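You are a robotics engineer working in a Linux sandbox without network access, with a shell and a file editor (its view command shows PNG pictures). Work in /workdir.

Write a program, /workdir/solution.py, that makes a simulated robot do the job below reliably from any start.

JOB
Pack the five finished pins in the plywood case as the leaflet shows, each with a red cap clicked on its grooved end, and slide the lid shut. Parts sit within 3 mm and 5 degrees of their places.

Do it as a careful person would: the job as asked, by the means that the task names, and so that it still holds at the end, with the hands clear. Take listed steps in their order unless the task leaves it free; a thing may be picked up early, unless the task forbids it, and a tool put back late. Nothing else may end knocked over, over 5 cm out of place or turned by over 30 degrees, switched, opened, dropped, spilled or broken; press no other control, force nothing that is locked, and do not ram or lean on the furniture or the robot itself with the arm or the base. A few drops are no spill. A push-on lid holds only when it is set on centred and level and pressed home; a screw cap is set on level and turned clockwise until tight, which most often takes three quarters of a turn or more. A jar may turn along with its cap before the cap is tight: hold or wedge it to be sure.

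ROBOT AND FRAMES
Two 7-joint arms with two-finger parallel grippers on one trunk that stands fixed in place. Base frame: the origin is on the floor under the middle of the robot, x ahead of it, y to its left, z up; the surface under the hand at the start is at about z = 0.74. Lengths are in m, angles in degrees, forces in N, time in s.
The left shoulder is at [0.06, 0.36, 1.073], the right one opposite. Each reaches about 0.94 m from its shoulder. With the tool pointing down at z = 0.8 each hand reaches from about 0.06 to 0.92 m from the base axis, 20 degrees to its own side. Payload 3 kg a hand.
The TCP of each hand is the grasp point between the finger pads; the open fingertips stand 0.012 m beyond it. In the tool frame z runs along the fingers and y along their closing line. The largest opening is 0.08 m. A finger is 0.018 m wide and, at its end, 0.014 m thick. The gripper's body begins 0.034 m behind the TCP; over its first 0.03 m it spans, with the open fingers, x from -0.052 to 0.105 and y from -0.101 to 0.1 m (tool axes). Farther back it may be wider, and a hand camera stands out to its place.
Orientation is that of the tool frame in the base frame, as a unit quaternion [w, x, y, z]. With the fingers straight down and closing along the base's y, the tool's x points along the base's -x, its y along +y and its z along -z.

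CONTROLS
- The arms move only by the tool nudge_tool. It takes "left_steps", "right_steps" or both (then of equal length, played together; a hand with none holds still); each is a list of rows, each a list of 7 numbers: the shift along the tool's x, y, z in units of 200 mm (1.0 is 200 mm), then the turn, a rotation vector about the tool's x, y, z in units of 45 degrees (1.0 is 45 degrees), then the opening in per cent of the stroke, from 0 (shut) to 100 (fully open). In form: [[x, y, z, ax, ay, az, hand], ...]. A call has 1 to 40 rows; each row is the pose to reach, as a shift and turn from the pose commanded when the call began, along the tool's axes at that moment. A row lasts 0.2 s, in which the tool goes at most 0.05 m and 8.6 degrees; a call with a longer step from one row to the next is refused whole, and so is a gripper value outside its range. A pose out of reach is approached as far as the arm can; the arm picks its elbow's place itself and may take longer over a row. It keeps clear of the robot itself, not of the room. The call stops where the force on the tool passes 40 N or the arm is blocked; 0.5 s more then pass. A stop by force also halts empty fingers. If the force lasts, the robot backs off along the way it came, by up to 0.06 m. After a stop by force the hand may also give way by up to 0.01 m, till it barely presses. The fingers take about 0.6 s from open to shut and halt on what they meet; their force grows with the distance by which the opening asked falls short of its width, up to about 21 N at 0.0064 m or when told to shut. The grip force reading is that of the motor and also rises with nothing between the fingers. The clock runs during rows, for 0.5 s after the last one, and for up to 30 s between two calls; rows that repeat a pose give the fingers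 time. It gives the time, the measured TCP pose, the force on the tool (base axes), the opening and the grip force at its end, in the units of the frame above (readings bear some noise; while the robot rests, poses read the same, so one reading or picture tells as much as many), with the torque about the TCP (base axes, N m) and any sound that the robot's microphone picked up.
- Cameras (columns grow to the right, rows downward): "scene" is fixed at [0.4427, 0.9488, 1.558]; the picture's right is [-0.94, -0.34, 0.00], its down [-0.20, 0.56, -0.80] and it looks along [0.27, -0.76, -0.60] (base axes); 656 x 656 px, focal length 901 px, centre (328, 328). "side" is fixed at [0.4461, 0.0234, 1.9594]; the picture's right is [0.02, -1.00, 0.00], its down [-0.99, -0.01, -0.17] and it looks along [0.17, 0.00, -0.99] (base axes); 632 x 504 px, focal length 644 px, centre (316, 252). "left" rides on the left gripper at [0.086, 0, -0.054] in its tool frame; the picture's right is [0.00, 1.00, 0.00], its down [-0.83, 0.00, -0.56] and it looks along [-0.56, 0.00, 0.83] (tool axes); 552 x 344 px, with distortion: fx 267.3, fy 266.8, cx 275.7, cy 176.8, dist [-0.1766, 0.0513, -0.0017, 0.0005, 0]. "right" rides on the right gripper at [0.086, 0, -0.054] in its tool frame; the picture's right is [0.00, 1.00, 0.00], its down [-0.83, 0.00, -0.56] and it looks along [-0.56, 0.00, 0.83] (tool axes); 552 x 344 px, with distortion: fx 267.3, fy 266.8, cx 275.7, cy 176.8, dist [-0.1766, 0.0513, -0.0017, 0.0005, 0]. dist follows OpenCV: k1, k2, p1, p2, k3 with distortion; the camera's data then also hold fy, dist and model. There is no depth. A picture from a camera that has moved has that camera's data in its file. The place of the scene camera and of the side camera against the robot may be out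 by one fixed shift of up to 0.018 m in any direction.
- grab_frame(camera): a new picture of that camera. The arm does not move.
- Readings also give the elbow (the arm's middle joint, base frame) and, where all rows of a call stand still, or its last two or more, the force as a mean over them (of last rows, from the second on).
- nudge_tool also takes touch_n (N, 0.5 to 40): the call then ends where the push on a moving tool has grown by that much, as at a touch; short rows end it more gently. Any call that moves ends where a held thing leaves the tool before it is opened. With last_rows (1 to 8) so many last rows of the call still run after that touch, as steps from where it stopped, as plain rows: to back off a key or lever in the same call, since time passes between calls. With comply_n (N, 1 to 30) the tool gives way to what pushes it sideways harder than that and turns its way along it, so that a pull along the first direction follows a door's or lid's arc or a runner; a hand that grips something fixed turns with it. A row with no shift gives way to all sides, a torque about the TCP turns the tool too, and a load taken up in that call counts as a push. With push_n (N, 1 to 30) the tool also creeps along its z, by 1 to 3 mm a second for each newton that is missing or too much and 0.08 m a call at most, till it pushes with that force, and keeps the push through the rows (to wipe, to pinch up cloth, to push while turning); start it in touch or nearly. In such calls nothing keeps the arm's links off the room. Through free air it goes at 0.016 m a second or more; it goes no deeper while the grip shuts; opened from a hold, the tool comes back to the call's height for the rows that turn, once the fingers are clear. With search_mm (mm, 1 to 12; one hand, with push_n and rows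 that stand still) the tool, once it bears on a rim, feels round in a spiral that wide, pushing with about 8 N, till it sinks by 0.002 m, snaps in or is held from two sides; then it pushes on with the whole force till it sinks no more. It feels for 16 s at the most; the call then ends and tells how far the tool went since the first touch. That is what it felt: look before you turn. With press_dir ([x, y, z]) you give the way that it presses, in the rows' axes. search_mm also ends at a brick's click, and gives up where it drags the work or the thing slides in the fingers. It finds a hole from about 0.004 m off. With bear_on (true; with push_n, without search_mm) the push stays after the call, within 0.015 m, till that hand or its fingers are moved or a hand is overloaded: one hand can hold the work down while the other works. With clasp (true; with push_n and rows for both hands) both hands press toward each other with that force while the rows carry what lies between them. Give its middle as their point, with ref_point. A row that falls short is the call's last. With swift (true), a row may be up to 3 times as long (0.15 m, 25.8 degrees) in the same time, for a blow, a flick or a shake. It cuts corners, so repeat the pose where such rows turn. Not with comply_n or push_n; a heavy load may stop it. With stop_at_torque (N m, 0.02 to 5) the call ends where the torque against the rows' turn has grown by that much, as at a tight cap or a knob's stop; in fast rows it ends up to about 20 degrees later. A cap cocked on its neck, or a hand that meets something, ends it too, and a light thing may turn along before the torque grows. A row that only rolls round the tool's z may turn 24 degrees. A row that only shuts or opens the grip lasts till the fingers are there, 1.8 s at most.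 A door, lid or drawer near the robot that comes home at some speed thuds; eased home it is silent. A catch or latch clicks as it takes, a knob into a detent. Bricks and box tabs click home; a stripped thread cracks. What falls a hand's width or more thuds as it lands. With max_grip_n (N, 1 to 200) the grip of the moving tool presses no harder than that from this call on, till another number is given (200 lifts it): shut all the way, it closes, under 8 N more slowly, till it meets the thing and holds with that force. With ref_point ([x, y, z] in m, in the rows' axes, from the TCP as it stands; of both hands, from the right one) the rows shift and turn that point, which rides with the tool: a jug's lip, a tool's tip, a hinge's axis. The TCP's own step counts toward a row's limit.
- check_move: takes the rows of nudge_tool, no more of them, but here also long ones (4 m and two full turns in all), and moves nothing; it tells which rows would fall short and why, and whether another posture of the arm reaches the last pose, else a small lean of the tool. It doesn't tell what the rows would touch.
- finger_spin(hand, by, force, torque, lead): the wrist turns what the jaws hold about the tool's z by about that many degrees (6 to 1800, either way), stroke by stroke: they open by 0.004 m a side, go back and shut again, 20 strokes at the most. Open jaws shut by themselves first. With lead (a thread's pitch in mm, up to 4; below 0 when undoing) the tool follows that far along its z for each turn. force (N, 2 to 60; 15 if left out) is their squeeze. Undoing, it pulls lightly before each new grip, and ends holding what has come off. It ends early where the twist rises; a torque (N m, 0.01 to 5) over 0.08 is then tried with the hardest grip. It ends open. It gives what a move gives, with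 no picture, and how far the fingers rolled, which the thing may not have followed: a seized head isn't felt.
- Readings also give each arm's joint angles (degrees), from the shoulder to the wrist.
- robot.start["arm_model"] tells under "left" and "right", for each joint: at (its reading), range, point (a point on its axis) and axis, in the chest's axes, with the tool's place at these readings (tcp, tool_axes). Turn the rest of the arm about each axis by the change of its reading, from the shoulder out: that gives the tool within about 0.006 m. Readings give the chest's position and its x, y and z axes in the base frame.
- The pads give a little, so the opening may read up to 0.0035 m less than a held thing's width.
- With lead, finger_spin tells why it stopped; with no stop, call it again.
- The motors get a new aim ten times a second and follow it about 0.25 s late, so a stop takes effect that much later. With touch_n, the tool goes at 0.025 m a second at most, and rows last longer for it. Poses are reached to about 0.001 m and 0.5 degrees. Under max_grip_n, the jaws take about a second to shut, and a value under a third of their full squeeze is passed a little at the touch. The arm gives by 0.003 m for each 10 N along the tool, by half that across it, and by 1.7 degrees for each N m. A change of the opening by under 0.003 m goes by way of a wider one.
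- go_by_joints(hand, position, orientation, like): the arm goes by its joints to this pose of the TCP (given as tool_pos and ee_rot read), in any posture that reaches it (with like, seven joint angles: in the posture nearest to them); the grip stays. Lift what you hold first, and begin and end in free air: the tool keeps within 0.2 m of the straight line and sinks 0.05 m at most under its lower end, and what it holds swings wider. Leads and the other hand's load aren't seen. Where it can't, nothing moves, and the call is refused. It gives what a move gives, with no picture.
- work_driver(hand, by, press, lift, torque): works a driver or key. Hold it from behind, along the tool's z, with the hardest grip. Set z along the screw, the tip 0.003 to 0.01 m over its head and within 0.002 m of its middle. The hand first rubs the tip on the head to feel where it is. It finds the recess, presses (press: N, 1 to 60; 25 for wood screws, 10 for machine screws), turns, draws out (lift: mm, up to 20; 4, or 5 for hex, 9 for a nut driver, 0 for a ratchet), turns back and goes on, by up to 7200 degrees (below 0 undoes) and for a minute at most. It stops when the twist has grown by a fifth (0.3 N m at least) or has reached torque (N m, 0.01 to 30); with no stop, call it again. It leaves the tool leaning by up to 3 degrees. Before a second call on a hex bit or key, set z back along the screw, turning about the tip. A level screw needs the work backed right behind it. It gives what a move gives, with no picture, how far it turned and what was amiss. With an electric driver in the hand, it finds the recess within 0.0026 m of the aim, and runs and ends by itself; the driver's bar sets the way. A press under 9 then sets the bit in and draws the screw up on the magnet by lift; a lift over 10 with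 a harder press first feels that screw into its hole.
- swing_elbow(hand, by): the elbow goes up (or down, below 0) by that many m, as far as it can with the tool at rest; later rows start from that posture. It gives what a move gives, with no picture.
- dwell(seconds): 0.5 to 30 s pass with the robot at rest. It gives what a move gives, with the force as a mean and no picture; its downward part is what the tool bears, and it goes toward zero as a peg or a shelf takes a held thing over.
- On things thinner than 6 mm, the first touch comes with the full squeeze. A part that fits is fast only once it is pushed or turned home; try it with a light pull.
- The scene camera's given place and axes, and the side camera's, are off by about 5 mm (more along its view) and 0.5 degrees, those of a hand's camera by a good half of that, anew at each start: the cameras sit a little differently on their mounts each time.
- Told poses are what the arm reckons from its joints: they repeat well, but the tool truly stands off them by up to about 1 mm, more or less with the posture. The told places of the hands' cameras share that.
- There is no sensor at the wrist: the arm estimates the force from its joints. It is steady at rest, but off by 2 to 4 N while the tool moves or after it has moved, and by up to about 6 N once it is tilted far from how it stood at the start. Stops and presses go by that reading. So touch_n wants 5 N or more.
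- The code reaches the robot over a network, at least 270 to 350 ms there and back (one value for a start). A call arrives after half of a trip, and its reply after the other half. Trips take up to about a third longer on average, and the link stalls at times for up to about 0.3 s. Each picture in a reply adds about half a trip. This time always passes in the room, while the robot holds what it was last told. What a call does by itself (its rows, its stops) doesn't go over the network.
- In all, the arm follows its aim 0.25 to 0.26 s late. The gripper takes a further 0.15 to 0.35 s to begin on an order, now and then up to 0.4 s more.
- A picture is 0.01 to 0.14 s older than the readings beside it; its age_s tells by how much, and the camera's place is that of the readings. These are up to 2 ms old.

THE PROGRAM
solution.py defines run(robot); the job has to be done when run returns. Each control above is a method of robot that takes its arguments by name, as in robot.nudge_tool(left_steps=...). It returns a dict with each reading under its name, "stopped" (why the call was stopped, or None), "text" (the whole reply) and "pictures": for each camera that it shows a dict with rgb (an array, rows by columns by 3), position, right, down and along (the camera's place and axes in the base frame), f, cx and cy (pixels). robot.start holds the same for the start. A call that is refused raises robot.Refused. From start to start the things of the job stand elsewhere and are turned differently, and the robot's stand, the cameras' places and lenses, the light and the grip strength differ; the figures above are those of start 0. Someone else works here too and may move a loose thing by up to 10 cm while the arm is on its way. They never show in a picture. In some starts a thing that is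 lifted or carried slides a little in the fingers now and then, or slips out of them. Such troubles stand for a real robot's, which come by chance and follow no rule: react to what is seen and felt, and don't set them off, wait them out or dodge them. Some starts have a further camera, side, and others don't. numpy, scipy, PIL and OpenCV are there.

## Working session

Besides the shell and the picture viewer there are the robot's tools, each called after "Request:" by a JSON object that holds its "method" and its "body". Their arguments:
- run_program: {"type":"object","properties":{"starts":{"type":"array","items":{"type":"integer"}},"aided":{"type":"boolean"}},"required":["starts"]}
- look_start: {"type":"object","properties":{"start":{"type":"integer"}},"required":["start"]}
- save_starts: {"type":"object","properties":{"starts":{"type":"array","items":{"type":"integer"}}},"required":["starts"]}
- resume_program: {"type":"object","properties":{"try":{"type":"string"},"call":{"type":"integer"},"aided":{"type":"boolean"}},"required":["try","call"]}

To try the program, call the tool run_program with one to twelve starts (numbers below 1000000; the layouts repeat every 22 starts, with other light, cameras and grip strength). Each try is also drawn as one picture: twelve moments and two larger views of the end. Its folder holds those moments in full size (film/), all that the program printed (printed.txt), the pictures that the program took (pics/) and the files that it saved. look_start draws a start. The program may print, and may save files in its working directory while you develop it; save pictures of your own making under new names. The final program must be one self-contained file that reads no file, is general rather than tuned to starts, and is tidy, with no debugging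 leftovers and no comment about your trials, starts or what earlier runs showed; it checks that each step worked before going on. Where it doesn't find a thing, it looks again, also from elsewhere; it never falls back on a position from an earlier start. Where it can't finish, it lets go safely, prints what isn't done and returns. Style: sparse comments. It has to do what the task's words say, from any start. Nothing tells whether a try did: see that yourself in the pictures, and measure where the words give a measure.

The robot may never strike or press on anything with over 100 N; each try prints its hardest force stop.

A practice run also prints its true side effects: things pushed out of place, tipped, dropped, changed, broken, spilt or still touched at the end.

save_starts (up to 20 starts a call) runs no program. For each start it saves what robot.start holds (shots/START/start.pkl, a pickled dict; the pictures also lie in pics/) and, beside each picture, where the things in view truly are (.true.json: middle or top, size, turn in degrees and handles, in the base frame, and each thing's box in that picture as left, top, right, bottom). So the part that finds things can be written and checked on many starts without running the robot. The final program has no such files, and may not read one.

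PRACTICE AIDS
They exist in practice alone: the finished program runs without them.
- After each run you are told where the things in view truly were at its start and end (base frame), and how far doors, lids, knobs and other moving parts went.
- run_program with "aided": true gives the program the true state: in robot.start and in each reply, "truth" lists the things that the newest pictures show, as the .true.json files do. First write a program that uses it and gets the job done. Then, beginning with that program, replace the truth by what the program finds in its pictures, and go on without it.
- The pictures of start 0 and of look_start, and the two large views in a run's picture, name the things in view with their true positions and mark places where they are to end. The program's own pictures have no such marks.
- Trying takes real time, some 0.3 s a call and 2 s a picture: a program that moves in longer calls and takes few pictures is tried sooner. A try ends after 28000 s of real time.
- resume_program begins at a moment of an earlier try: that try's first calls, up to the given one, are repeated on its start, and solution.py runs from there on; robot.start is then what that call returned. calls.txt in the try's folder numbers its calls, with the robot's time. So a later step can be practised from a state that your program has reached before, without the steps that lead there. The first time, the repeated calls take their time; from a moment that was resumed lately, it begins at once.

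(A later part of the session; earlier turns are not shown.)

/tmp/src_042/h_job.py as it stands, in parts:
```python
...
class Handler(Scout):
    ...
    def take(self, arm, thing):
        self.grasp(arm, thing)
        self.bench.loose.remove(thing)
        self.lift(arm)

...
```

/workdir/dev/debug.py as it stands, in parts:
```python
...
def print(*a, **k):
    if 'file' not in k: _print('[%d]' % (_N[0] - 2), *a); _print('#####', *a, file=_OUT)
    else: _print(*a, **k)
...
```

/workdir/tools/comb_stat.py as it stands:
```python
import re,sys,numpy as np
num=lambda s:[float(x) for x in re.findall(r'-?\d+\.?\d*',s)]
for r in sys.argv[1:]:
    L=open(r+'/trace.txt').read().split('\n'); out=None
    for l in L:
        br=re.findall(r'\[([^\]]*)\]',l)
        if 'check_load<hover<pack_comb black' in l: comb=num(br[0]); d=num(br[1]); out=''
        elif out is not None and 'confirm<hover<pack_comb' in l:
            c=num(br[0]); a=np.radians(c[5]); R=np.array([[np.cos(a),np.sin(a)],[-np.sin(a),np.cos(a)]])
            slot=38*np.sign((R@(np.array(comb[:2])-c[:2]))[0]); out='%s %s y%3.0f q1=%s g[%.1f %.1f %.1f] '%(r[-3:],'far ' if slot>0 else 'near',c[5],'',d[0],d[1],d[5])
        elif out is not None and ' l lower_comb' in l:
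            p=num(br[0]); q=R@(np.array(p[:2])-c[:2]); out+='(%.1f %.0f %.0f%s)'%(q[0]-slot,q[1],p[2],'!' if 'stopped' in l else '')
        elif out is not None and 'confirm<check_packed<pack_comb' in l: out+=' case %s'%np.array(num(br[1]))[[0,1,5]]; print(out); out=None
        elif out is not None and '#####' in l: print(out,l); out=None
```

View /workdir/runs/042_start233/film.png

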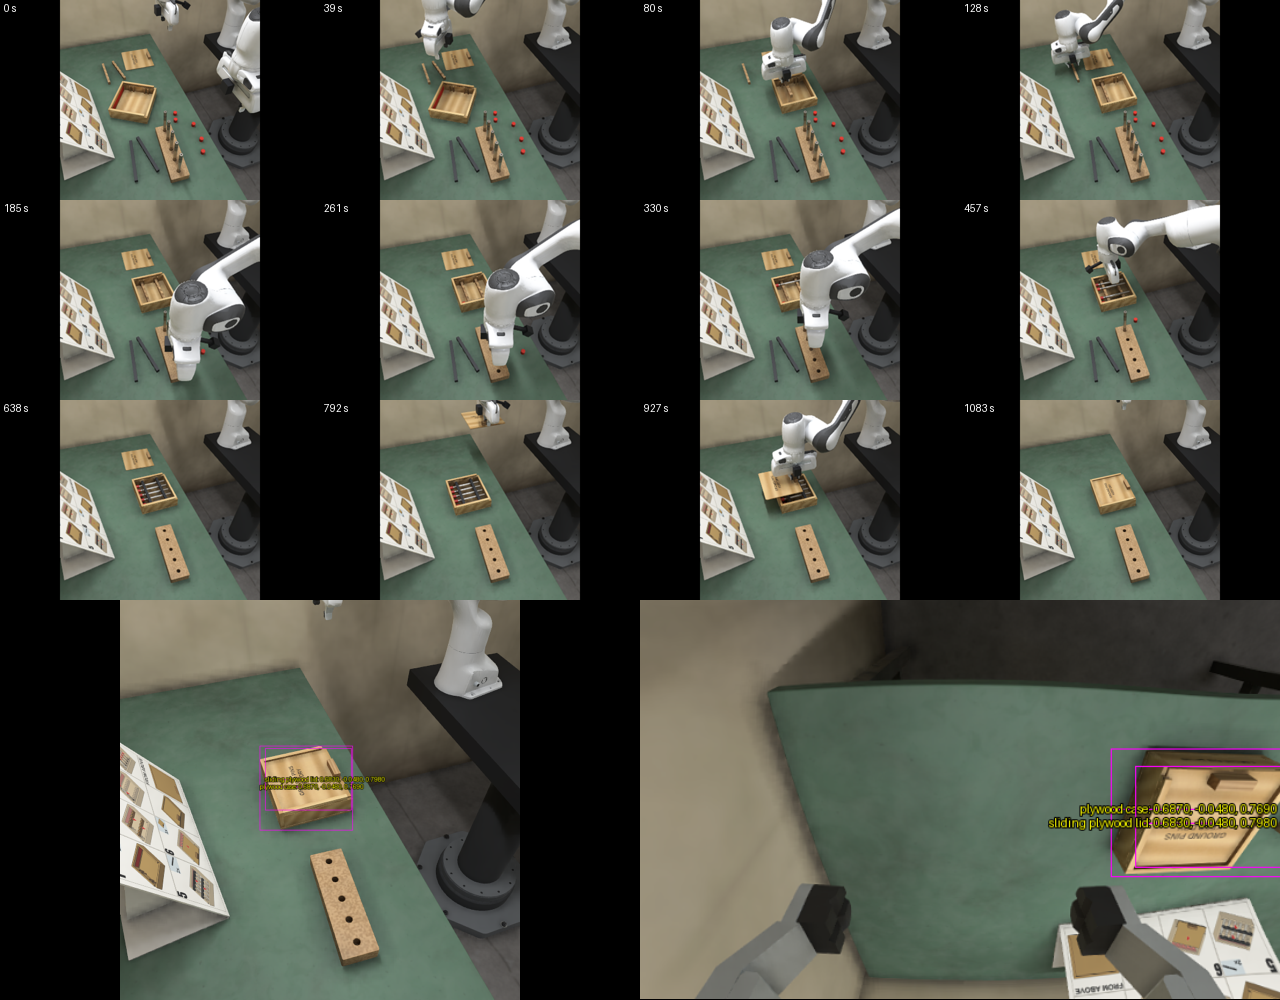

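```bash
cd /workdir; grep -A2 -E "LOOK r shut_lid" runs/042_start233/trace.txt | grep -E "LOOK|confirm|offset" | cut -c1-150; K=2 C=2 ./py tools/see.py 042_start233 317 321; cp view/a.png view/b.png; RAW=1 K=2 C=2 ./py tools/see.py 042_start233 321 489 2>&1 | tail -2; cat tools/see.py
```

```text
311 LOOK r shut_lid<run<run drift [-0.4 -0.1  0.2]
317 LOOK r shut_lid<run<run drift [-0.2 -0.  -0.3]
      fit confirm<shut_lid<run case [685.3 -48.1   0.   -0.   -0.    0.2] d [ 7.9  0.2  0.   0.  -0.   0.1] 0.94 
      fit offset<sits<shut_lid lid [675.9 -48.1  46.6   0.1   0.1   0. ] d [-5.1  0.1  0.4  0.1  0.1 -0.2] 0.79 
319 LOOK r shut_lid<run<run drift [-0.1 -0.1  0.1]
      fit confirm<shut_lid<run case [692.8 -48.7   0.   -0.   -0.    0.8] d [ 7.5 -0.6  0.   0.  -0.   0.6] 0.96 
      fit offset<sits<shut_lid lid [684.7 -49.   47.9   0.4  -0.4   0.6] d [-3.9 -0.2  1.7  0.4 -0.4 -0.2] 0.91 
321 LOOK r shut_lid<run<run drift [-0.5 -0.1 -0. ]
      fit confirm<shut_lid<run case [701.  -49.1   0.   -0.   -0.    0.9] d [ 8.2 -0.5  0.   0.  -0.   0.1] 0.99 
      fit offset<sits<shut_lid lid [692.9 -49.3  46.7   0.    0.3   0.7] d [-3.9 -0.1  0.5  0.   0.3 -0.3] 0.81 
353 LOOK r shut_lid<run<run drift [-0.3 -0.3 -0.1]
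359 LOOK r shut_lid<run<run drift [-0.3  0.3 -0.3]
      fit confirm<shut_lid<run case [688.2 -49.6   0.   -0.   -0.   -0.1] d [ 9.6  0.3  0.   0.  -0.   0.1] 0.84 
361 LOOK r shut_lid<run<run drift [-0.1 -0.4 -0.1]
      fit confirm<shut_lid<run case [696.4 -50.    0.   -0.   -0.    0.1] d [ 8.2 -0.4 -0.   0.  -0.   0.2] 0.85 
      fit offset<sits<shut_lid lid [686.8 -50.   46.4  -0.    0.2  -0. ] d [-5.4  0.   0.2 -0.   0.2 -0.2] 0.80 
363 LOOK r shut_lid<run<run drift [-0.5 -0.2 -0.1]
      fit confirm<shut_lid<run case [705.7 -50.1   0.    0.   -0.    0.1] d [ 9.3 -0.1  0.   0.  -0.  -0. ] 0.90 
      fit offset<sits<shut_lid lid [696.6 -49.7  46.9   0.1   0.2  -0. ] d [-4.9  0.4  0.7  0.1  0.2 -0.1] 0.80 
395 LOOK r shut_lid<run<run drift [-0.3  0.  -0.2]
401 LOOK r shut_lid<run<run drift [-0.2 -0.1 -0. ]
      fit confirm<shut_lid<run case [687.4 -49.9   0.    0.   -0.   -0.2] d [ 9.1  0.6 -0.   0.  -0.   0. ] 0.85 
403 LOOK r shut_lid<run<run drift [-0.4 -0.2  0.1]
      fit confirm<shut_lid<run case [695.9 -50.    0.    0.   -0.   -0. ] d [ 8.5 -0.1 -0.   0.  -0.   0.2] 0.83 
      fit offset<sits<shut_lid lid [686.1 -49.5  47.2   0.1   0.2  -0.2] d [-5.6  0.5  1.   0.1  0.2 -0.2] 0.80 
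405 LOOK r shut_lid<run<run drift [-0.1  0.2 -0.1]
      fit confirm<shut_lid<run case [706.2 -50.3   0.    0.   -0.   -0. ] d [10.3 -0.2  0.   0.  -0.   0. ] 0.83 
      fit offset<sits<shut_lid lid [696.2 -50.   46.7  -0.1   0.4  -0.2] d [-5.7  0.3  0.5 -0.1  0.4 -0.2] 0.82 
437 LOOK r shut_lid<run<run drift [-0.4 -0.   0.1]
443 LOOK r shut_lid<run<run drift [-0.3 -0.3 -0.2]
      fit confirm<shut_lid<run case [680.  -50.6   0.   -0.   -0.   -0.5] d [ 2.   0.6 -0.  -0.   0.  -0.4] 0.76 
445 LOOK r shut_lid<run<run drift [-0.3 -0.1 -0.1]
      fit confirm<shut_lid<run case [692.4 -48.8   0.    0.   -0.    1.4] d [12.3  1.9  0.   0.  -0.   1.9] 0.93 
447 LOOK r shut_lid<run<run drift [-0.7 -0.4  0.1]
      fit confirm<shut_lid<run case [696.6 -58.9   0.   -0.   -0.    1.4] d [  4.  -10.2  -0.   -0.    0.    0. ] 0.75 
479 LOOK r shut_lid<run<run drift [-0.3 -0.3 -0. ]
485 LOOK r shut_lid<run<run drift [-0.3 -0.  -0.1]
      fit confirm<shut_lid<run case [680.8 -50.4   0.    0.   -0.   -0.4] d [ 2.6  0.1  0.   0.  -0.  -0.1] 0.77 
487 LOOK r shut_lid<run<run drift [-0.1 -0.  -0. ]
      fit confirm<shut_lid<run case [683.1 -49.8   0.    0.   -0.   -0.4] d [ 2.3  0.7  0.   0.  -0.   0.1] 0.78 
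489 LOOK r shut_lid<run<run drift [-0.3 -0.2 -0. ]
      fit confirm<shut_lid<run case [686.2 -50.3   0.    0.   -0.   -0.1] d [ 3.1 -0.5 -0.  -0.   0.   0.2] 0.77 
from dev import *
ims=[]; k=int(os.environ.get('K',2))
for a in sys.argv[1:]:
    if not a.isdigit(): E={e['n']:e for e in run_shots('/workdir/runs/'+a)}; name=a; continue
    n=int(a); e=E[min(E,key=lambda m:abs(m-n))]; s=shot_of(e)
    im=draw(s,[] if os.environ.get('RAW') else [Thing(*f) for f in e['fits']],k); cv2.putText(im,name+' '+str(e['n']),(5,20),0,0.6,(0,255,255),2); ims.append(im)
tile(ims,'/workdir/view/a.png',int(os.environ.get('C',2)))
```

```bash
cd /workdir; for r in runs/042_start2* runs/039_start2* runs/038*; do echo -n "$(basename $r): "; grep -E "fit (confirm<shut_lid|offset<sits<shut_lid)" $r/trace.txt | head -6 | sed -E 's/.*(case|lid) \[.*\] d \[ *([-0-9.]+) .*\] ([0-9.]+).*/\1 \2 (\3)/' | tr '\n' ' '; echo; done; cat src/b_shapes.py
```

```text
042_start232: case 5.6 (0.97) lid -1.8 (0.92) 
042_start233: case 7.9 (0.94) lid -5.1 (0.79) case 7.5 (0.96) lid -3.9 (0.91) case 8.2 (0.99) lid -3.9 (0.81) 
042_start234: case 4.4 (0.98) lid -1.1 (0.95) 
042_start235: case 5.1 (0.96) lid -1.2 (0.96) 
042_start236: case 6.2 (0.99) lid -2. (0.93) 
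042_start237: case 5.1 (0.99) lid -1.8 (0.93) 
042_start238: case 5.8 (1.00) lid -2. (0.93) 
042_start239: case 4.8 (1.00) lid -1.3 (0.91) 
042_start240: case 2.6 (0.97) lid -0. (0.80) 
042_start241: case 5.1 (1.00) lid -2.2 (0.82) 
042_start242: case 5. (0.99) lid -2. (0.90) 
042_start243: case 5. (1.00) lid -1.5 (0.93) 
039_start220: case 2.5 (0.97) lid -1.8 (0.95) 
039_start221: case 1. (0.97) lid 0.6 (0.92) 
039_start222: case 2.1 (0.97) lid -0.9 (0.89) 
039_start223: case 2.7 (0.99) lid -1. (0.93) 
039_start224: case 2.8 (0.72) lid -1. (0.83) 
039_start225: case 2.3 (0.96) lid -1. (0.88) 
039_start226: case 0.8 (1.00) lid -0.2 (0.85) 
039_start227: case 0.7 (0.98) lid 0.5 (0.92) 
039_start228: case 0.4 (0.93) lid 0.6 (0.96) 
039_start229: case 3.4 (0.98) lid -2.2 (0.95) 
039_start230: case 1.9 (0.99) lid -0.8 (0.94) 
039_start231: case 1. (0.91) lid 0.4 (0.90) 
038_start102: case 1.6 (0.99) lid -0.2 (0.95) 
038_start103: case 1.1 (0.93) lid -0.3 (0.93) 
038_start104: case 2.2 (0.95) lid -1.5 (0.89) 
038_start106: case 1.3 (0.99) lid -0.2 (0.85) 
038_start107: case 2.3 (0.99) lid -1. (0.95) 
038_start109: case 2. (1.00) lid -1.2 (0.91) 
# ---------------------------------------------------------------- the parts

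class Shape:
    """Straight edges, turned outlines (radius, height) about z, and the convex solids behind them."""

    def __init__(self, size, solids, lines=(), turned=(), spacing=2.0, plain=0.07):
        self.size, self.turned, self.plain = np.array(size, float), turned, plain
        self.planes = [np.unique(ConvexHull(s).equations.round(6), axis=0) for s in solids]
        self.spacing, self.cloud = spacing, np.unique(np.concatenate([self.skin(s) for s in solids]), axis=0)
        self.edges = [self.along(a, b) for line in lines for a, b in zip(line, line[1:])]
        self.hull = np.concatenate([*solids, *[drum(radius, [z]) for profile in turned for radius, z in profile]])
        self.middle = shift(z=size[2] / 2)

    def along(self, a, b):
        a, b = np.array(a, float), np.array(b, float)
        count = max(1, int(np.linalg.norm(b - a) / self.spacing))
        points = a + (np.arange(1, count + 1) / (count + 1))[:, None] * (b - a)
        return points, np.tile(unit(b - a), (count, 1))

    def rims(self, profile, eye):
        angle = np.radians(np.arange(0, 360, 9))
        out = np.stack([np.cos(angle), np.sin(angle), 0 * angle], 1)
        facing, distance = np.arctan2(eye[1], eye[0]), np.hypot(eye[0], eye[1])
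        for (r0, z0), (r1, z1), (r2, z2) in zip(profile, profile[1:], profile[2:]):
            ring = r1 * out + [0, 0, z1]
            below = ((eye - ring) * ((z1 - z0) * out + [0, 0, r0 - r1])).sum(1) > 0
            above = ((eye - ring) * ((z2 - z1) * out + [0, 0, r1 - r2])).sum(1) > 0
            yield ring[below != above], np.cross([0, 0, 1], out)[below != above]
            if r1 == r2 < distance:
                for side in facing + np.array([-1, 1]) * np.arccos(r1 / distance):
                    x, y = r1 * np.cos(side), r1 * np.sin(side)
                    yield self.along((x, y, z1), (x, y, z2))

    def hides(self, points, eye):
        return np.any([pierced(points, eye, planes) for planes in self.planes], axis=0)

    def gap(self, points):
        """About how far the nearest of the points is outside the shape."""
        return min((points @ planes[:, :3].T + planes[:, 3]).max(1).min() for planes in self.planes)

    def outline(self, eye):
        """Points on the edges that the eye sees, their directions and the edge each is on."""
        edges = self.edges + [rim for profile in self.turned for rim in self.rims(profile, eye)]
        points, directions = (np.concatenate(part) for part in zip(*edges))
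        edge = np.concatenate([np.full(len(e[0]), k) for k, e in enumerate(edges)])
        seen = ~self.hides(points, eye)
        return points[seen], directions[seen], edge[seen]

    def wire(self, count=72):
        """Some edge points and their directions: of all edges, or of a turned shape as seen along x."""
        edges = self.outline(np.array([200, 0, self.size[2] / 2]))[:2] if self.turned else map(np.concatenate, zip(*self.edges))
        return [part[np.linspace(0, len(part) - 1, count).astype(int)] for part in edges]

    def skin(self, solid):
        """Points on a solid's top, or all over it if the shape is slim enough to fall over."""
        spans = [np.linspace(a, b, int((b - a) / 10.5) + 2) for a, b in zip(np.min(solid, 0), np.max(solid, 0))]
        return grid(*spans[:2], spans[2] if self.size[0] < 20 else spans[2][-1:]).reshape(-1, 3)


def loop(x, y, z):
    return [(x[0], y[0], z), (x[1], y[0], z), (x[1], y[1], z), (x[0], y[1], z), (x[0], y[0], z)]


def posts(x, y, z):
    return [[(a, b, z[0]), (a, b, z[1])] for a in x for b in y]


def drum(radius, z):
    return [(radius * np.cos(a), radius * np.sin(a), h) for a in np.arange(12) * np.pi / 6 for h in z]


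FLOOR, LEDGE, RIM = 6.0, 46.2, 58.0
INNER_X, INNER_Y, SLOT_X, PITCH = 79.25, 85.25, 38.0, 32.0
PIN_LEVEL, PIN_FOOT, PIN_LENGTH, CAPPED_LENGTH, HOLE_PITCH = 26.5, 8.0, 150.0, 153.0, 45.0
HANDLE_X, PLATE, HANDLE_TOP = -71.5, 4.0, 24.0


def case_shape():
    x, y = INNER_X, INNER_Y
    solids = [corners((-88, 88), (-95, 95), (0, FLOOR)), corners((-88, -x), (-95, 95), (0, LEDGE)),
              corners((x, 88), (-95, 95), (0, RIM))]
    lines = [loop((-x, x), (-y, y), FLOOR)]
    for s in (-1, 1):
        solids += [corners((-88, 88), (s * y, s * 95), (0, LEDGE)), corners((-76, 88), (s * y, s * 95), (52.2, RIM)),
                   corners((-76, 88), (s * 90.5, s * 95), (0, RIM))]
        solids += [corners((c - 12.4, c + 12.4), (s * 78.7, s * y), (0, 44)) for c in (-SLOT_X, SLOT_X)]
        lines += [[(x, 0, RIM), (x, s * y, RIM), (-76, s * y, RIM), (-76, s * 95, RIM), (88, s * 95, RIM), (88, 0, RIM)],
                  [(-x, 0, LEDGE), (-x, s * y, LEDGE), (x, s * y, LEDGE)],
                  [(-88, 0, LEDGE), (-88, s * 95, LEDGE), (-88, s * 95, 0)], [(88, s * 95, 0), (88, s * 95, RIM)]]
    return Shape((176, 190, RIM), solids, lines, spacing=2.5)


def comb_shape(teeth, back, **options):
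    """A comb with the tips of its teeth and its back at those heights."""
    root, ends = teeth + 8 * np.sign(back - teeth), [(84.5, back), (-84.5, back)]
    edge = [(-84.5, teeth), *[(y + 8 * k, teeth if k else root) for y in PITCH * np.arange(-2, 3) for k in (-1, 0, 1)],
            (84.5, teeth)]
    solids = [[(x, y, z) for x in (-6, 6) for y, h in pair for z in (back, h)] for pair in zip(edge, edge[1:])]
    lines = [[(x, y, z) for y, z in edge + ends + edge[:1]] for x in (-6, 6)]
    lines += [[(-6, y, z), (6, y, z)] for y, z in edge + ends]
    solids.append(corners((-6, 6), (-84.5, 84.5), (back, root)))
    return Shape((12, 169, max(teeth, back)), solids, lines, spacing=1.5, **options)


def block_shape():
    x, y = (-35, 35), (-115, 115)
    lines = [loop(x, y, 32)] + posts(x, y, (0, 32)) + [[(x[0], end, 0), (x[1], end, 0)] for end in y]
    return Shape((70, 230, 32), [corners(x, y, (0, 32))], lines, spacing=2.5)


def lid_shape():
    x, y = (HANDLE_X - 8, HANDLE_X + 8), (-27.5, 27.5)
    plate = [(-83.5, -89.5), (77.5, -89.5), (83.5, -86.5), (83.5, 86.5), (77.5, 89.5), (-83.5, 89.5), (-83.5, -89.5)]
    solids = [[(*p, z) for p in plate for z in (0, PLATE)], corners(x, y, (0, HANDLE_TOP))]
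    lines = [[(*p, PLATE) for p in plate], loop(x, y, HANDLE_TOP)] + posts(x, y, (PLATE, HANDLE_TOP))
    return Shape((167, 179, PLATE), solids, lines)


def cap_profile(z):
    return [(0, z), (8.5, z), (8.5, z + 16.5), (7.0, z + 18), (0, z + 18)]


PIN_PROFILE = [(0, 0), (5, 0), (6, 1), (6, PIN_LENGTH - 1), (5, PIN_LENGTH), (0, PIN_LENGTH)]
SHAPES = {
    'case': case_shape(),
    'beech comb': comb_shape(20, 0),
    'black comb': comb_shape(0, 17, plain=0.045),
    'block': block_shape(),
    'lid': lid_shape(),
    'cap': Shape((17, 17, 18), [drum(7.0, (0.5, 17.5))], turned=[cap_profile(0)], spacing=1.0),
    'pin': Shape((12, 12, PIN_LENGTH), [drum(5.0, (1, 149))], turned=[PIN_PROFILE]),
    'capped pin': Shape((17, 17, CAPPED_LENGTH), [drum(5.0, (1, 149)), drum(8.3, (135.2, 151))],
                        turned=[PIN_PROFILE, cap_profile(CAPPED_LENGTH - 18)], spacing=1.5),
}
FINGER_CORNERS = np.r_[corners((-11, 11), (-0.5, 17), (-7, 14)), corners((-13, 13), (8, 29), (-45, -18))]
FINGER = Shape((0, 0, 0), [FINGER_CORNERS])
```

```bash
cd /workdir; K=1 C=2 ./py tools/see.py 042_start233 321 489; cp view/a.png view/b.png; RAW=1 K=1 C=2 ./py tools/see.py 042_start233 321 489; cp view/a.png view/c.png; python3 tools/montage.py view/a.png 1 1400 view/b.png view/c.png; cat src/c_vision.py
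```

```text
# ---------------------------------------------------------------- vision

@dataclass(eq=False)
class Thing:
    kind: str
    pose: np.ndarray
    score: float = 0.0

    @property
    def shape(self):
        return SHAPES[self.kind]

    def cloud(self):
        return apply(self.pose, self.shape.cloud)

    def middle(self):
        return self.pose @ self.shape.middle

    def lowest(self):
        return apply(self.pose, self.shape.hull)[:, 2].min()

    def stands(self):
        return self.pose[2, 2] > 0.995 and abs(self.pose[2, 3] - TABLE) < 0.1


class Shot:
    """A hand camera's picture, with the place it was taken from."""

    def __init__(self, picture, tool, opening, mount):
        self.lens, self.tool = picture, tool
        self.fingers = [tool @ turn(z=side) @ shift(y=opening / 2) for side in (0, 180)]
        self.told = self.told_pose(picture)
        self.pose = self.told @ mount
        rgb = np.asarray(picture['rgb'], np.float32)
        self.linear = cv2.GaussianBlur((rgb / 255) ** 2.2, (0, 0), 0.5)
        self.log = np.log(cv2.GaussianBlur(rgb, (0, 0), 0.8) + 12)
        du, dv = (cv2.Sobel(self.log, cv2.CV_32F, k, 1 - k, scale=1 / 8) for k in (1, 0))
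        self.tensor = np.stack([(du * du).sum(2), (du * dv).sum(2), (dv * dv).sum(2)], -1)

    @staticmethod
    def told_pose(picture):
        pose = shift(*1000 * np.array(picture['position']))
        axes = np.array([picture['right'], picture['down'], picture['along']]).T
        pose[:3, :3] = Rotation.from_matrix(axes).as_matrix()
        return pose

    def pixels(self, local):
        lens = self.lens
        k1, k2, p1, p2, k3 = lens.get('dist', (0,) * 5)
        depth = np.maximum(local[..., 2], 1.0)
        x, y = np.clip(local[..., 0] / depth, -3, 3), np.clip(local[..., 1] / depth, -3, 3)
        r = x * x + y * y
        gain = 1 + r * (k1 + r * (k2 + r * k3))
        u = x * gain + 2 * p1 * x * y + p2 * (r + 2 * x * x)
        v = y * gain + 2 * p2 * x * y + p1 * (r + 2 * y * y)
        return np.stack([lens['f'] * u + lens['cx'], lens.get('fy', lens['f']) * v + lens['cy']], -1)

    def project(self, points):
        return self.pixels(apply(inv(self.pose), points))

    def sees(self, points, others=()):
        """Which points are in the picture and not behind the fingers or the other things."""
        pixel = self.project(points)
        seen = np.all((pixel > 3) & (pixel < np.array(self.log.shape[1::-1]) - 4), axis=-1)
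        for shape, pose in [(FINGER, f) for f in self.fingers] + [(t.shape, t.pose) for t in others]:
            seen &= ~shape.hides(apply(inv(pose), points), apply(inv(pose), self.pose[:3, 3]))
        return seen

    def cover_fingers(self, image, value):
        for finger in self.fingers:
            cv2.fillConvexPoly(image, cv2.convexHull(self.project(apply(finger, FINGER_CORNERS)).astype(np.int32)), value)
        return image

    def outline(self, shape, pose, others):
        """Visible edge points: place on the shape, pixel, normal, edge number, pixels per camera mm."""
        points, directions, edge = shape.outline(apply(inv(pose), self.pose[:3, 3]))
        seen = self.sees(apply(pose, points), others)
        to_camera = inv(self.pose) @ pose
        local = apply(to_camera, points[seen])
        pixel = self.pixels(local)
        slope = np.stack([(self.pixels(local + 0.01 * e) - pixel) / 0.01 for e in np.eye(3)], -1)
        tangent = unit(np.einsum('nij,nj->ni', slope, directions[seen] @ to_camera[:3, :3].T))
        return points[seen], pixel, tangent[:, ::-1] * [-1, 1], edge[seen], slope

    def crispness(self, pixel, normal, plain):
        """From 0 to 1: how plainly an edge with that normal passes through each pixel."""
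        uu, uv, vv = np.moveaxis(sample(self.tensor, pixel), -1, 0)
        across = uu * normal[..., 0] ** 2 + 2 * uv * normal[..., 0] * normal[..., 1] + vv * normal[..., 1] ** 2
        lead = np.sqrt(across.clip(0)) - np.sqrt((uu + vv - across).clip(0))
        return np.tanh(lead.clip(0) / plain)

    def nearest_edges(self, pixel, normal, reach):
        """How far along each normal the picture has an edge, and how much to trust it."""
        steps = np.arange(-reach - 1, reach + 1.01, 0.5)
        line = pixel[:, None] + steps[:, None] * normal[:, None]
        side = 1.2 * normal[:, None, ::-1] * [-1, 1]
        values = sum(sample(self.linear, line + k * side, cv2.INTER_CUBIC) for k in (-1, 0, 1)) / 3
        change = np.linalg.norm(values[:, 2:] - values[:, :-2], axis=2)
        contrast = change / (np.linalg.norm(values[:, 1:-1], axis=2) + 0.02)
        peak = (change[:, 1:-1] >= change[:, :-2]) & (change[:, 1:-1] > change[:, 2:])
        merit = peak * np.tanh(contrast[:, 1:-1] / 0.3) * np.exp(-(steps[2:-2] / reach) ** 2)
        rows, best = np.arange(len(pixel)), merit.argmax(1) + 1
        a, b, c = (change[rows, best + k] for k in (-1, 0, 1))
        offset = steps[best + 1] + 0.25 * ((a - c) / np.minimum(a - 2 * b + c, -1e-9)).clip(-1, 1)
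        return offset, (merit.max(1) > 0) * ((contrast[rows, best] - 0.03) / 0.15).clip(0, 1)


def sample(image, pixel, mode=cv2.INTER_LINEAR, outside=0.0):
    pixel = np.asarray(pixel, np.float32)
    if not pixel.size:
        return np.zeros(pixel.shape[:-1] + image.shape[2:], np.float32)
    sheet = pixel if pixel.ndim == 3 else pixel[None]
    return cv2.remap(image, sheet, None, mode, borderValue=outside).reshape(pixel.shape[:-1] + image.shape[2:])


def motion(points, slope, to_camera):
    """Pixels per mm and per degree of the shape's six motions, for each point."""
    linear = slope @ to_camera[:3, :3]
    return np.concatenate([linear, np.radians(np.cross(points[:, None], linear))], 2)


def support(shots, shape, pose, others=()):
    """From 0 to 1: how much of a shape's outline the pictures show."""
    values = np.concatenate([shot.crispness(*shot.outline(shape, pose, others)[1:3], shape.plain) for shot in shots])
    return float(values.mean()) if len(values) >= 12 else 0.0


def align(shots, shape, pose, spans, about, others):
    """The best pose on a lattice that spans so far along each of the shape's motions."""
    views = []
    for shot in shots:
        points, pixel, normal, _, slope = shot.outline(shape, pose, others)
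        if len(points) >= 12:
            pick = np.linspace(0, len(points) - 1, min(len(points), 160 // len(shots))).astype(int)
            rate = motion(apply(inv(about), points[pick]), slope[pick], inv(shot.pose) @ pose @ about)
            views.append((shot, pixel[pick], normal[pick], rate))
    if not views:
        return pose
    speed = np.percentile(np.linalg.norm(np.concatenate([view[3] for view in views]), axis=1), 85, axis=0)
    halves = np.array(spans) * speed / 1.5
    while np.prod(2 * np.ceil(halves) + 1) > 9000:
        halves *= 0.9
    steps = grid(*[np.linspace(-s, s, 2 * int(n) + 1) for s, n in zip(spans, np.ceil(halves))]).reshape(-1, 6)
    merit = np.mean([shot.crispness(pixel + (steps @ rate.reshape(-1, 6).T).reshape(len(steps), -1, 2), normal, shape.plain).mean(1)
                     for shot, pixel, normal, rate in views], axis=0)
    merit -= 0.02 * ((steps / (np.array(spans) + 1e-9)) ** 2).sum(1)
    return moved(pose, steps[merit.argmax()], about)


def edge_equations(shot, shape, pose, reach, about, others):
    """Rates for the shape's and the camera's motions, the offsets to explain, and their weights."""
    points, pixel, normal, edge, slope = shot.outline(shape, pose, others)
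    offset, trust = shot.nearest_edges(pixel, normal, reach)
    if reach < 3.5:
        gap = pixel[:, None] - pixel
        crowded = (np.abs(gap).max(2) < 3) & (edge[:, None] != edge) & (np.abs(normal @ normal.T) > 0.8)
        trust = trust * np.where(crowded.any(1), 0.1, 1)
    to_camera = inv(shot.pose) @ pose
    own = motion(apply(inv(about), points), slope, to_camera @ about)
    camera = -motion(apply(to_camera, points), slope, np.eye(4))
    return np.einsum('ni,nij->nj', normal, np.concatenate([own, camera], 2)), offset, trust


def robust_step(rates, offset, trust, give, strayed, scale):
    step, stiffness = np.zeros(len(give)), 1 / (np.array(give) + 1e-4) ** 2
    for _ in range(8):
        weight = 0.5 * trust / (1 + ((offset - rates @ step) / scale) ** 2) ** 2
        step = np.linalg.solve(rates.T @ (rates * weight[:, None]) + np.diag(stiffness),
                               rates.T @ (weight * offset) - stiffness * strayed)
        scale = max(0.8 * scale, 0.4)
    return step


def fit(shots, kind, guess, give, spans=None, about=ORIGIN, others=()):
    """Lay a part's edges on the pictures'. give: how far each motion, in the frame about, may be off the guess."""
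    shape = SHAPES[kind]
    pose = guess if spans is None else align(shots, shape, guess, spans, about, others)
    for reach in (4, 3, 2, 2):
        rates, offset, trust = map(np.concatenate, zip(*[edge_equations(s, shape, pose, reach, about, others) for s in shots]))
        strayed = untwist(inv(guess @ about) @ pose @ about)
        pose = moved(pose, robust_step(rates[:, :6], offset, trust, give, strayed, reach / 2), about)
    return Thing(kind, pose, support(shots, shape, pose, others))


# Shifts by which a part's edges can be taken for one another.
ALIASES = {'case': [(10, 0, 0), (0, 10, 0)], 'capped pin': [(0, 0, 10), (0, 0, 20)],
           **dict.fromkeys(('beech comb', 'black comb'), [(0, 10, 0), (0, 20, 0)])}


def refit(shot, thing, slack, others):
    """A thing that may have slid or turned a little on what it lies on."""
    slides = [np.zeros(3)] + [way * np.array(alias) for alias in ALIASES.get(thing.kind, ()) for way in (-1, 1)]
    about, turns = inv(thing.pose) @ shift(*thing.middle()[:3, 3]), thing.kind != 'cap' or not thing.stands()
    seen = [fit([shot], thing.kind, thing.pose @ shift(*slide), (6, 6, 0, 0, 0, 4 * turns),
                (slack, slack, 0, 0, 0, turns * slack / 2), about, others) for slide in slides]
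    return max(seen, key=lambda found: found.score - apart(found.middle(), thing.middle()) / 250)


# Where to begin looking for a held part: slid along the pads, sunk, and swung about the closing line.
Slips = namedtuple('Slips', 'slid sunk swung least')
SLIPS = {'capped pin': Slips(range(-54, 25, 6), [0], (0, -8, 8), 0.55), 'cap': Slips([0], (0, 4, 8), [0], 0.55),
         'beech comb': Slips(range(-12, 13, 6), (0, 5), (0, -8, 8), 0.52), 'black comb': Slips([0], [0], (0, -6, 6), 0.64),
         'lid': Slips(range(-12, 13, 6), (0, 5), (0, -8, 8), 0.55)}


def fit_held(shot, kind, grip):
    """A held part, and how far it has slid, sunk and swung in the fingers."""
    about, tries = inv(grip) @ shift(z=4), []
    give = (1.5, 0.6, 1.5, 1, 1, 0.5) if kind == 'cap' else (3, 0.6, 1.5, 1, 4, 0.5)
    for x, z, swing in product(*SLIPS[kind][:3]):
        guess = moved(shot.tool @ grip, (x, 0, z, 0, swing, 0), about)
        seen = fit([shot], kind, guess, give, (give[0], 0.6, 2.5, 0, give[4], 0), about)
        tries.append((seen, np.abs(untwist(inv(shot.tool @ grip @ about) @ seen.pose @ about)[::2])))
    return max(tries, key=lambda pair: pair[0].score - pair[1] @ [1 / 600, 1 / 150, 1 / 400])


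def calibrate(shots, pose, others=()):
    """The camera's error on its mount, from several pictures of the case at rest."""
    shape, count, mount, level = SHAPES['case'], len(shots), np.eye(4), pose
    poses = [fit([s], 'case', pose, (20, 20, 10, 0.5, 0.5, 10), (12, 12, 9, 0, 0, 0), others=others).pose for s in shots]
    give = np.r_[50, 50, 0.3, 0, 0, 20, 3, 3, 6, 0.4, 0.4, 0.4, np.tile([0.25, 0.25, 0.25, 0.03, 0.03, 0.03], count)]
    for reach in (4, 3, 3, 2, 2):
        blocks = []
        for k, shot in enumerate(shots):
            rates, offset, trust = edge_equations(shot, shape, poses[k], reach, ORIGIN, others)
            offset = offset + rates[:, :6] @ untwist(inv(pose) @ poses[k])
            blocks.append((np.c_[rates, np.kron(np.eye(count)[k], rates[:, :6])], offset, trust))
        rates, offset, trust = (np.concatenate(part) for part in zip(*blocks))
        start = np.r_[np.zeros(12), np.concatenate([untwist(inv(pose) @ p) for p in poses])]
        strayed = np.r_[untwist(inv(level) @ pose), untwist(mount), np.zeros(6 * count)]
        step = start + robust_step(rates, offset - rates @ start, trust, give, strayed + start, reach / 2)
        pose, mount = pose @ twist(step[:6]), mount @ twist(step[6:12])
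        poses = [pose @ twist(own) for own in step[12:].reshape(count, 6)]
        for shot in shots:
            shot.pose = shot.told @ mount
    scatter = max(apart(pose, p) for p in poses)
    return mount, Thing('case', pose, min(support([s], shape, pose, others) for s in shots)), scatter
```

View /workdir/view/a.png

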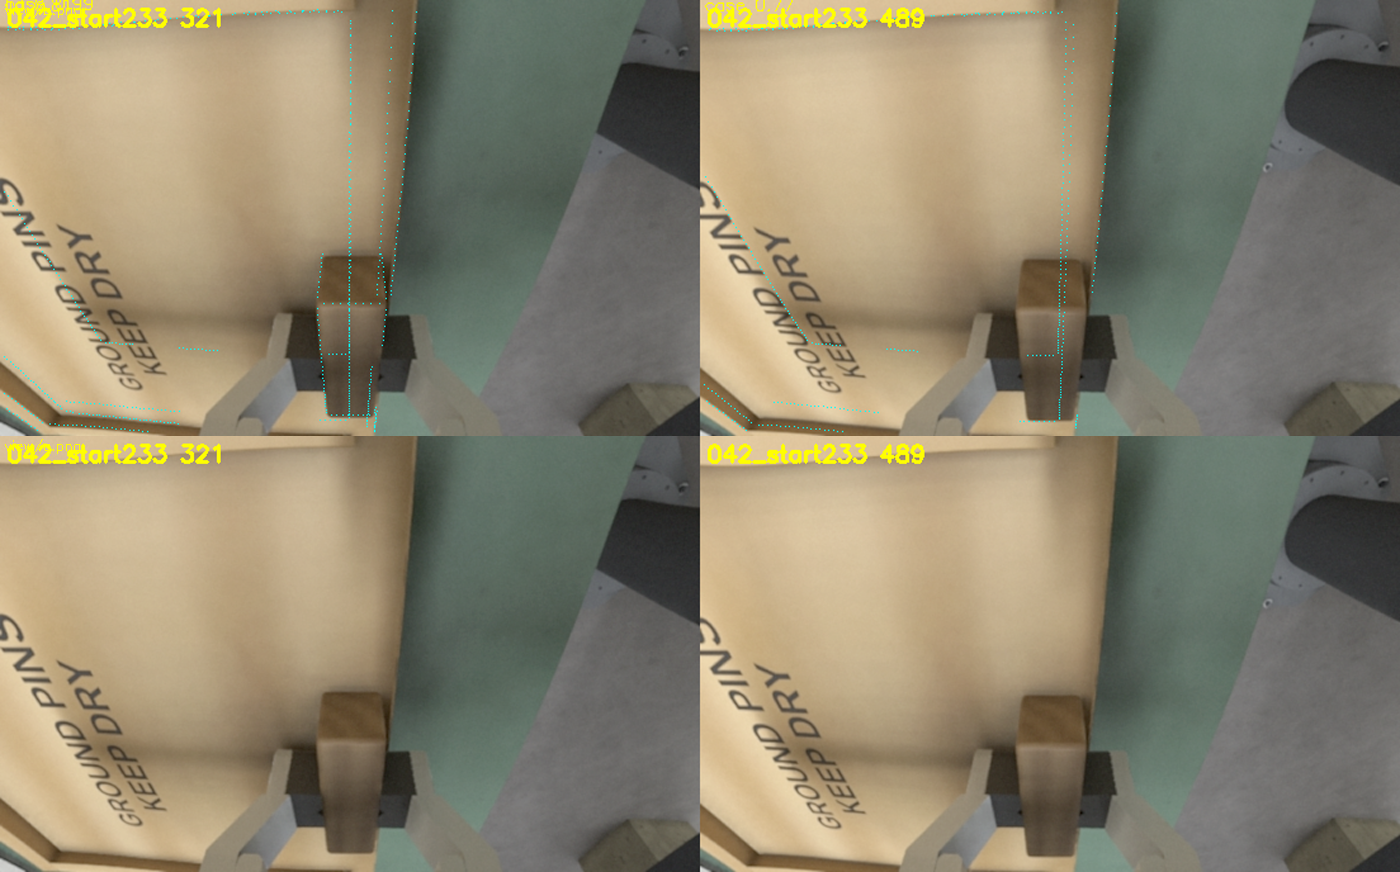

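```bash
cd /workdir; for r in runs/042_start2* runs/039_start2* runs/038*; do echo -n "$(basename $r): "; grep -A8 -E "LOOK r check_packed<shut_lid" $r/trace.txt | grep -E "fit (confirm<check_packed|offset<sits<review lid)" | head -4 | sed -E 's/.*(case|lid) \[.*\] d \[ *([-0-9.]+) .*\] ([0-9.]+).*/\1 \2 (\3)/' | tr '\n' ' '; echo; done
cat > tools/q_stat.py <<'EOF'
import sys,re,numpy as np
for r in sys.argv[1:]:
    out={}
    for line in open(r+'/trace.txt'):
        m=re.match(r'\s*(\d+)\s+[\d.]+ ([lr]) (\S+) .* q (-?\d+) (-?\d+) (-?\d+) (-?\d+) (-?\d+)',line)
        if not m or not m[3].startswith('travel'): continue
        key=m[2]+('P' if 'park' in m[3] else 'g'); q=list(map(int,m.groups()[3:]))
        out.setdefault(key,[]).append(q)
    print(r[-12:],*['%s q1 %d..%d q3 %d..%d |'%(k,*np.array(v)[:,0].take([np.array(v)[:,0].argmin(),np.array(v)[:,0].argmax()]),np.array(v)[:,2].min(),np.array(v)[:,2].max()) for k,v in sorted(out.items())])
EOF
python3 tools/q_stat.py runs/042_start2* runs/039_start2* runs/038*; python3 tools/comb_stat.py runs/042*
```

```text
042_start232: case -1.8 (0.97) lid -0.4 (0.90) 
042_start233: 
042_start234: case -1.3 (0.98) lid 0.1 (0.91) 
042_start235: case -2.1 (0.99) lid 0. (0.89) 
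042_start236: case -2.2 (0.96) lid -0.2 (0.93) 
042_start237: case -1.8 (0.95) lid -0.4 (0.87) 
042_start238: case -2.7 (0.95) lid -0.2 (0.89) 
042_start239: case -2.3 (0.98) lid -0.3 (0.90) 
042_start240: case -0.7 (0.92) lid 0.1 (0.86) 
042_start241: case -2.4 (0.96) lid -0.1 (0.89) 
042_start242: case -2.3 (0.97) lid -0.4 (0.88) 
042_start243: case -3. (0.99) lid 0.3 (0.87) 
039_start220: case -0.6 (0.96) lid -0.5 (0.90) 
039_start221: case 0.4 (1.00) lid 0.1 (0.93) 
039_start222: case -0.7 (0.97) lid -0.1 (0.84) 
039_start223: case 0.1 (0.99) lid -0.1 (0.90) 
039_start224: case -1.4 (0.64) lid 0. (0.83) 
039_start225: case -1.2 (0.97) lid -0.3 (0.89) 
039_start226: case 0.6 (1.00) lid 0. (0.85) 
039_start227: case 1.3 (1.00) lid -0. (0.88) 
039_start228: case 0.8 (1.00) lid -0.7 (0.90) 
039_start229: case -1.3 (0.96) lid -0.6 (0.89) 
039_start230: case 0.3 (0.99) lid -0.1 (0.89) 
039_start231: case 0.6 (0.98) lid -0.2 (0.91) 
038_start102: case -0.6 (0.99) lid 0.2 (0.94) 
038_start103: case 1.2 (0.99) lid -0.2 (0.91) 
038_start104: case -0.2 (0.94) lid -0.5 (0.91) 
038_start106: case 0.7 (0.99) lid -0. (0.90) 
038_start107: case -0.5 (0.97) lid 0. (0.84) 
038_start109: case -0.8 (0.95) lid -0. (0.88) 
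042_start232 lP q1 -28..9 q3 -23..12 | lg q1 -13..24 q3 -5..32 | rP q1 1..3 q3 -18..-16 | rg q1 -17..27 q3 -4..27 |
042_start233 lP q1 -19..12 q3 -26..3 | lg q1 -12..29 q3 -8..30 | rP q1 -4..69 q3 -67..-11 | rg q1 -16..158 q3 -118..28 |
042_start234 lP q1 -14..-3 q3 -12..-1 | lg q1 -12..36 q3 -17..35 | rP q1 -22..6 q3 -20..7 | rg q1 -24..36 q3 -9..36 |
042_start235 lP q1 -14..13 q3 -27..-1 | lg q1 -11..26 q3 -4..29 | rP q1 0..1 q3 -16..-14 | rg q1 -8..27 q3 -10..26 |
042_start236 lP q1 -30..0 q3 -14..14 | lg q1 -18..20 q3 -8..35 | rP q1 1..12 q3 -26..-16 | rg q1 -8..39 q3 -12..25 |
042_start237 lP q1 -18..17 q3 -31..3 | lg q1 -12..28 q3 -22..31 | rP q1 -1..0 q3 -14..-13 | rg q1 -10..24 q3 -4..27 |
042_start238 lP q1 -140..15 q3 -29..132 | lg q1 -31..24 q3 -2..64 | rP q1 -20..7 q3 -21..4 | rg q1 -10..38 q3 -7..28 |
042_start239 lP q1 -41..5 q3 -20..24 | lg q1 -26..31 q3 -14..33 | rP q1 -21..1 q3 -15..6 | rg q1 -13..26 q3 -4..27 |
042_start240 lP q1 -23..16 q3 -30..7 | lg q1 -10..41 q3 -31..31 | rP q1 -32..-3 q3 -12..16 | rg q1 -10..21 q3 -12..35 |
042_start241 lP q1 -42..14 q3 -28..26 | lg q1 -24..30 q3 -17..34 | rP q1 -23..-5 q3 -10..8 | rg q1 -11..24 q3 0..29 |
042_start242 lP q1 -28..12 q3 -26..12 | lg q1 -17..27 q3 -19..30 | rP q1 -2..0 q3 -15..-12 | rg q1 -10..24 q3 -3..27 |
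042_start243 lP q1 -20..10 q3 -24..4 | lg q1 -12..24 q3 -11..34 | rP q1 0..4 q3 -19..-15 | rg q1 -8..33 q3 -6..26 |
039_start220 lP q1 -29..14 q3 -28..13 | lg q1 -19..28 q3 -19..31 | rP q1 -4..-1 q3 -14..-10 | rg q1 -10..21 q3 1..28 |
039_start221 lP q1 -20..4 q3 -19..4 | lg q1 -17..25 q3 -9..34 | rP q1 0..0 q3 -15..-15 | rg q1 -8..27 q3 -4..26 |
039_start222 lP q1 -22..16 q3 -30..7 | lg q1 -24..26 q3 -21..29 | rP q1 -1..0 q3 -15..-14 | rg q1 -16..28 q3 -3..26 |
039_start223 lP q1 -24..9 q3 -24..8 | lg q1 -11..33 q3 -11..30 | rP q1 -4..-2 q3 -13..-11 | rg q1 -18..25 q3 -1..29 |
039_start224 lP q1 -22..16 q3 -30..7 | lg q1 -10..33 q3 -21..29 | rP q1 -4..2 q3 -16..-11 | rg q1 -20..26 q3 -10..28 |
039_start225 lP q1 -53..12 q3 -26..36 | lg q1 -45..32 q3 -16..58 | rP q1 -2..-2 q3 -13..-13 | rg q1 -10..22 q3 0..27 |
039_start226 lP q1 -23..3 q3 -18..8 | lg q1 -11..24 q3 -8..32 | rP q1 2..3 q3 -17..-16 | rg q1 -8..31 q3 -6..25 |
039_start227 lP q1 -22..10 q3 -24..7 | lg q1 -13..26 q3 -23..28 | rP q1 5..8 q3 -23..-20 | rg q1 -7..32 q3 -8..20 |
039_start228 lP q1 -14..5 q3 -20..-1 | lg q1 -10..22 q3 -1..31 | rP q1 -2..-1 q3 -14..-12 | rg q1 -10..25 q3 -1..27 |
039_start229 lP q1 -35..3 q3 -17..19 | lg q1 -24..20 q3 0..31 | rP q1 -20..1 q3 -15..5 | rg q1 -9..29 q3 -4..26 |
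039_start230 lP q1 -64..4 q3 -19..46 | lg q1 -35..20 q3 -4..53 | rP q1 -139..3 q3 -17..127 | rg q1 -10..31 q3 3..32 |
039_start231 lP q1 -19..12 q3 -26..4 | lg q1 -13..26 q3 -23..32 | rP q1 -5..-1 q3 -14..-10 | rg q1 -11..23 q3 -1..29 |
038_start102 lP q1 -23..-3 q3 -11..7 | lg q1 -13..48 q3 -16..35 | rP q1 -23..2 q3 -16..7 | rg q1 -26..34 q3 -6..37 |
038_start103 lP q1 -15..15 q3 -29..0 | lg q1 -12..28 q3 -10..30 | rP q1 -4..0 q3 -15..-10 | rg q1 -8..26 q3 -10..27 |
038_start104 lP q1 -29..-1 q3 -14..13 | lg q1 -17..20 q3 -9..34 | rP q1 0..12 q3 -26..-15 | rg q1 -9..40 q3 -12..26 |
038_start106 lP q1 -20..1 q3 -16..4 | lg q1 -13..25 q3 -14..33 | rP q1 1..6 q3 -21..-16 | rg q1 -8..32 q3 -19..25 |
038_start107 lP q1 -37..40 q3 -52..22 | lg q1 -23..43 q3 -12..34 | rP q1 -20..6 q3 -21..5 | rg q1 -9..38 q3 -8..26 |
038_start109 lP q1 -38..18 q3 -31..22 | lg q1 -22..29 q3 -18..30 | rP q1 -22..-3 q3 -11..6 | rg q1 -10..23 q3 0..28 |
232 far  y -6 q1= g[0.8 -0.5 0.0] (-1.3 16 92)(0.4 15 82)(1.6 20 52)(-0.3 24 49)(-0.6 23 46) case [0.3 6.9 0.4]
232 near y -5 q1= g[0.6 -0.3 0.1] (-1.0 16 92)(0.3 15 80)(-1.2 20 48) case [-0.6  3.7 -0.5]
233 far  y  0 q1= g[0.8 -0.5 0.2] (-1.0 15 93)(0.7 15 82)(1.0 21 52)(0.3 24 50)(-0.4 24 48) case [0.8 7.6 0.6]
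233 near y  1 q1= g[-0.5 -0.5 -0.0] (-0.4 17 91)(0.5 15 81)(-1.2 22 51)(-2.7 24 50)(-2.8 24 47) case [-1.7  6.5 -0.5]
234 far  y-24 q1= g[1.0 1.2 -0.2] (-0.1 13 91)(-1.1 14 82)(-0.1 20 47) case [0.4 5.1 0.9]
234 near y-22 q1= g[-1.4 1.3 -0.2] (0.6 15 92)(-2.4 17 82)(-2.1 23 52!)(-6.4 26 53)(-5.3 26 47) case [-4.7  9.6  0.8]
235 far  y  6 q1= g[-0.7 -0.1 0.1] (-0.6 15 92)(-0.1 16 82)(0.5 22 47) case [1.1 4.8 0.4]
235 near y  7 q1= g[-0.8 -0.0 0.2] (-0.7 15 92)(-0.7 16 82)(-1.5 22 47) case [-0.8  5.  -0.8]
236 far  y-24 q1= g[-1.2 0.1 0.4] (-0.0 16 91)(-0.7 16 81)(1.5 23 51)(-2.4 26 46)(-1.8 26 46) case [-0.8  8.4  0.7]
236 near y-23 q1= g[-1.2 0.2 0.1] (-0.7 15 92)(-0.7 16 81)(-1.2 23 51!)(-5.1 27 53)(-3.9 26 51)(-0.7 25 46)(0.5 25 46) case [1.2 8.4 0.1]
237 far  y  6 q1= g[0.0 0.7 0.0] (-0.3 15 94)(-0.1 15 83)(-0.4 22 51) case [1.2 3.8 0.8]
237 near y  7 q1= g[-0.1 1.1 -0.1] (-0.4 14 92)(-1.5 15 83)(-2.3 22 46) case [-1.6  5.5 -0.5]
238 far  y-11 q1= g[-0.6 1.5 -0.0] (-0.6 15 92)(-1.0 17 82)(-0.7 21 47) case [-0.4  4.1  0.9]
238 near y-10 q1= g[-1.1 1.2 0.1] (0.1 16 92)(-1.2 17 82)(-2.6 22 55!)(-6.1 26 56)(-4.8 26 55!)(-2.3 26 55)(-0.3 27 54!)(-3.5 26 56)(-3.2 27 46) case [-3.6  9.9  0. ]
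239 far  y  6 q1= g[-2.1 0.7 -0.0] (-0.6 17 92)(-0.5 17 82)(0.0 24 49) case [0.6 6.  0.9]
239 near y  7 q1= g[-1.1 1.0 0.2] (-0.7 15 91)(-0.5 16 82)(-2.9 24 46) case [-2.1  6.6 -0.4]
240 far  y -0 q1= g[0.6 -0.3 0.1] (-0.3 15 92)(-0.5 15 82)(1.1 22 47) case [1.3 4.9 0.5]
240 near y  0 q1= g[-0.1 -0.1 0.1] (-0.4 16 91)(-0.0 16 81)(-1.0 21 47) case [-0.8  3.5 -0.4]
241 far  y  6 q1= g[-0.7 0.5 -0.0] (0.9 16 92)(-0.5 16 80)(0.6 22 49) case [0.4 4.7 0.7]
241 near y  7 q1= g[1.8 0.6 0.1] (1.2 14 92)(-0.6 13 82)(-1.2 20 49) case [-1.3  4.7 -0.3]
242 far  y -0 q1= g[-1.3 -0.3 -0.2] (-0.7 17 92)(0.4 17 81)(1.3 22 47) case [1.9 3.9 0.5]
242 near y  0 q1= g[-1.3 -0.2 0.0] (-0.8 16 91)(0.5 16 82)(-1.8 23 47) case [-0.9  5.3 -0.3]
243 far  y-12 q1= g[-1.8 0.7 0.4] (-1.5 16 92)(-0.9 17 81)(0.3 24 51!)(-3.0 26 53)(-1.8 26 47) case [-0.1  8.1  0.8]
243 near y-11 q1= g[-1.1 0.6 0.4] (-1.1 15 92)(-0.7 16 82)(-1.8 23 52!)(-5.1 26 53)(-4.7 26 46) case [-4.1  9.7 -0.1]
```

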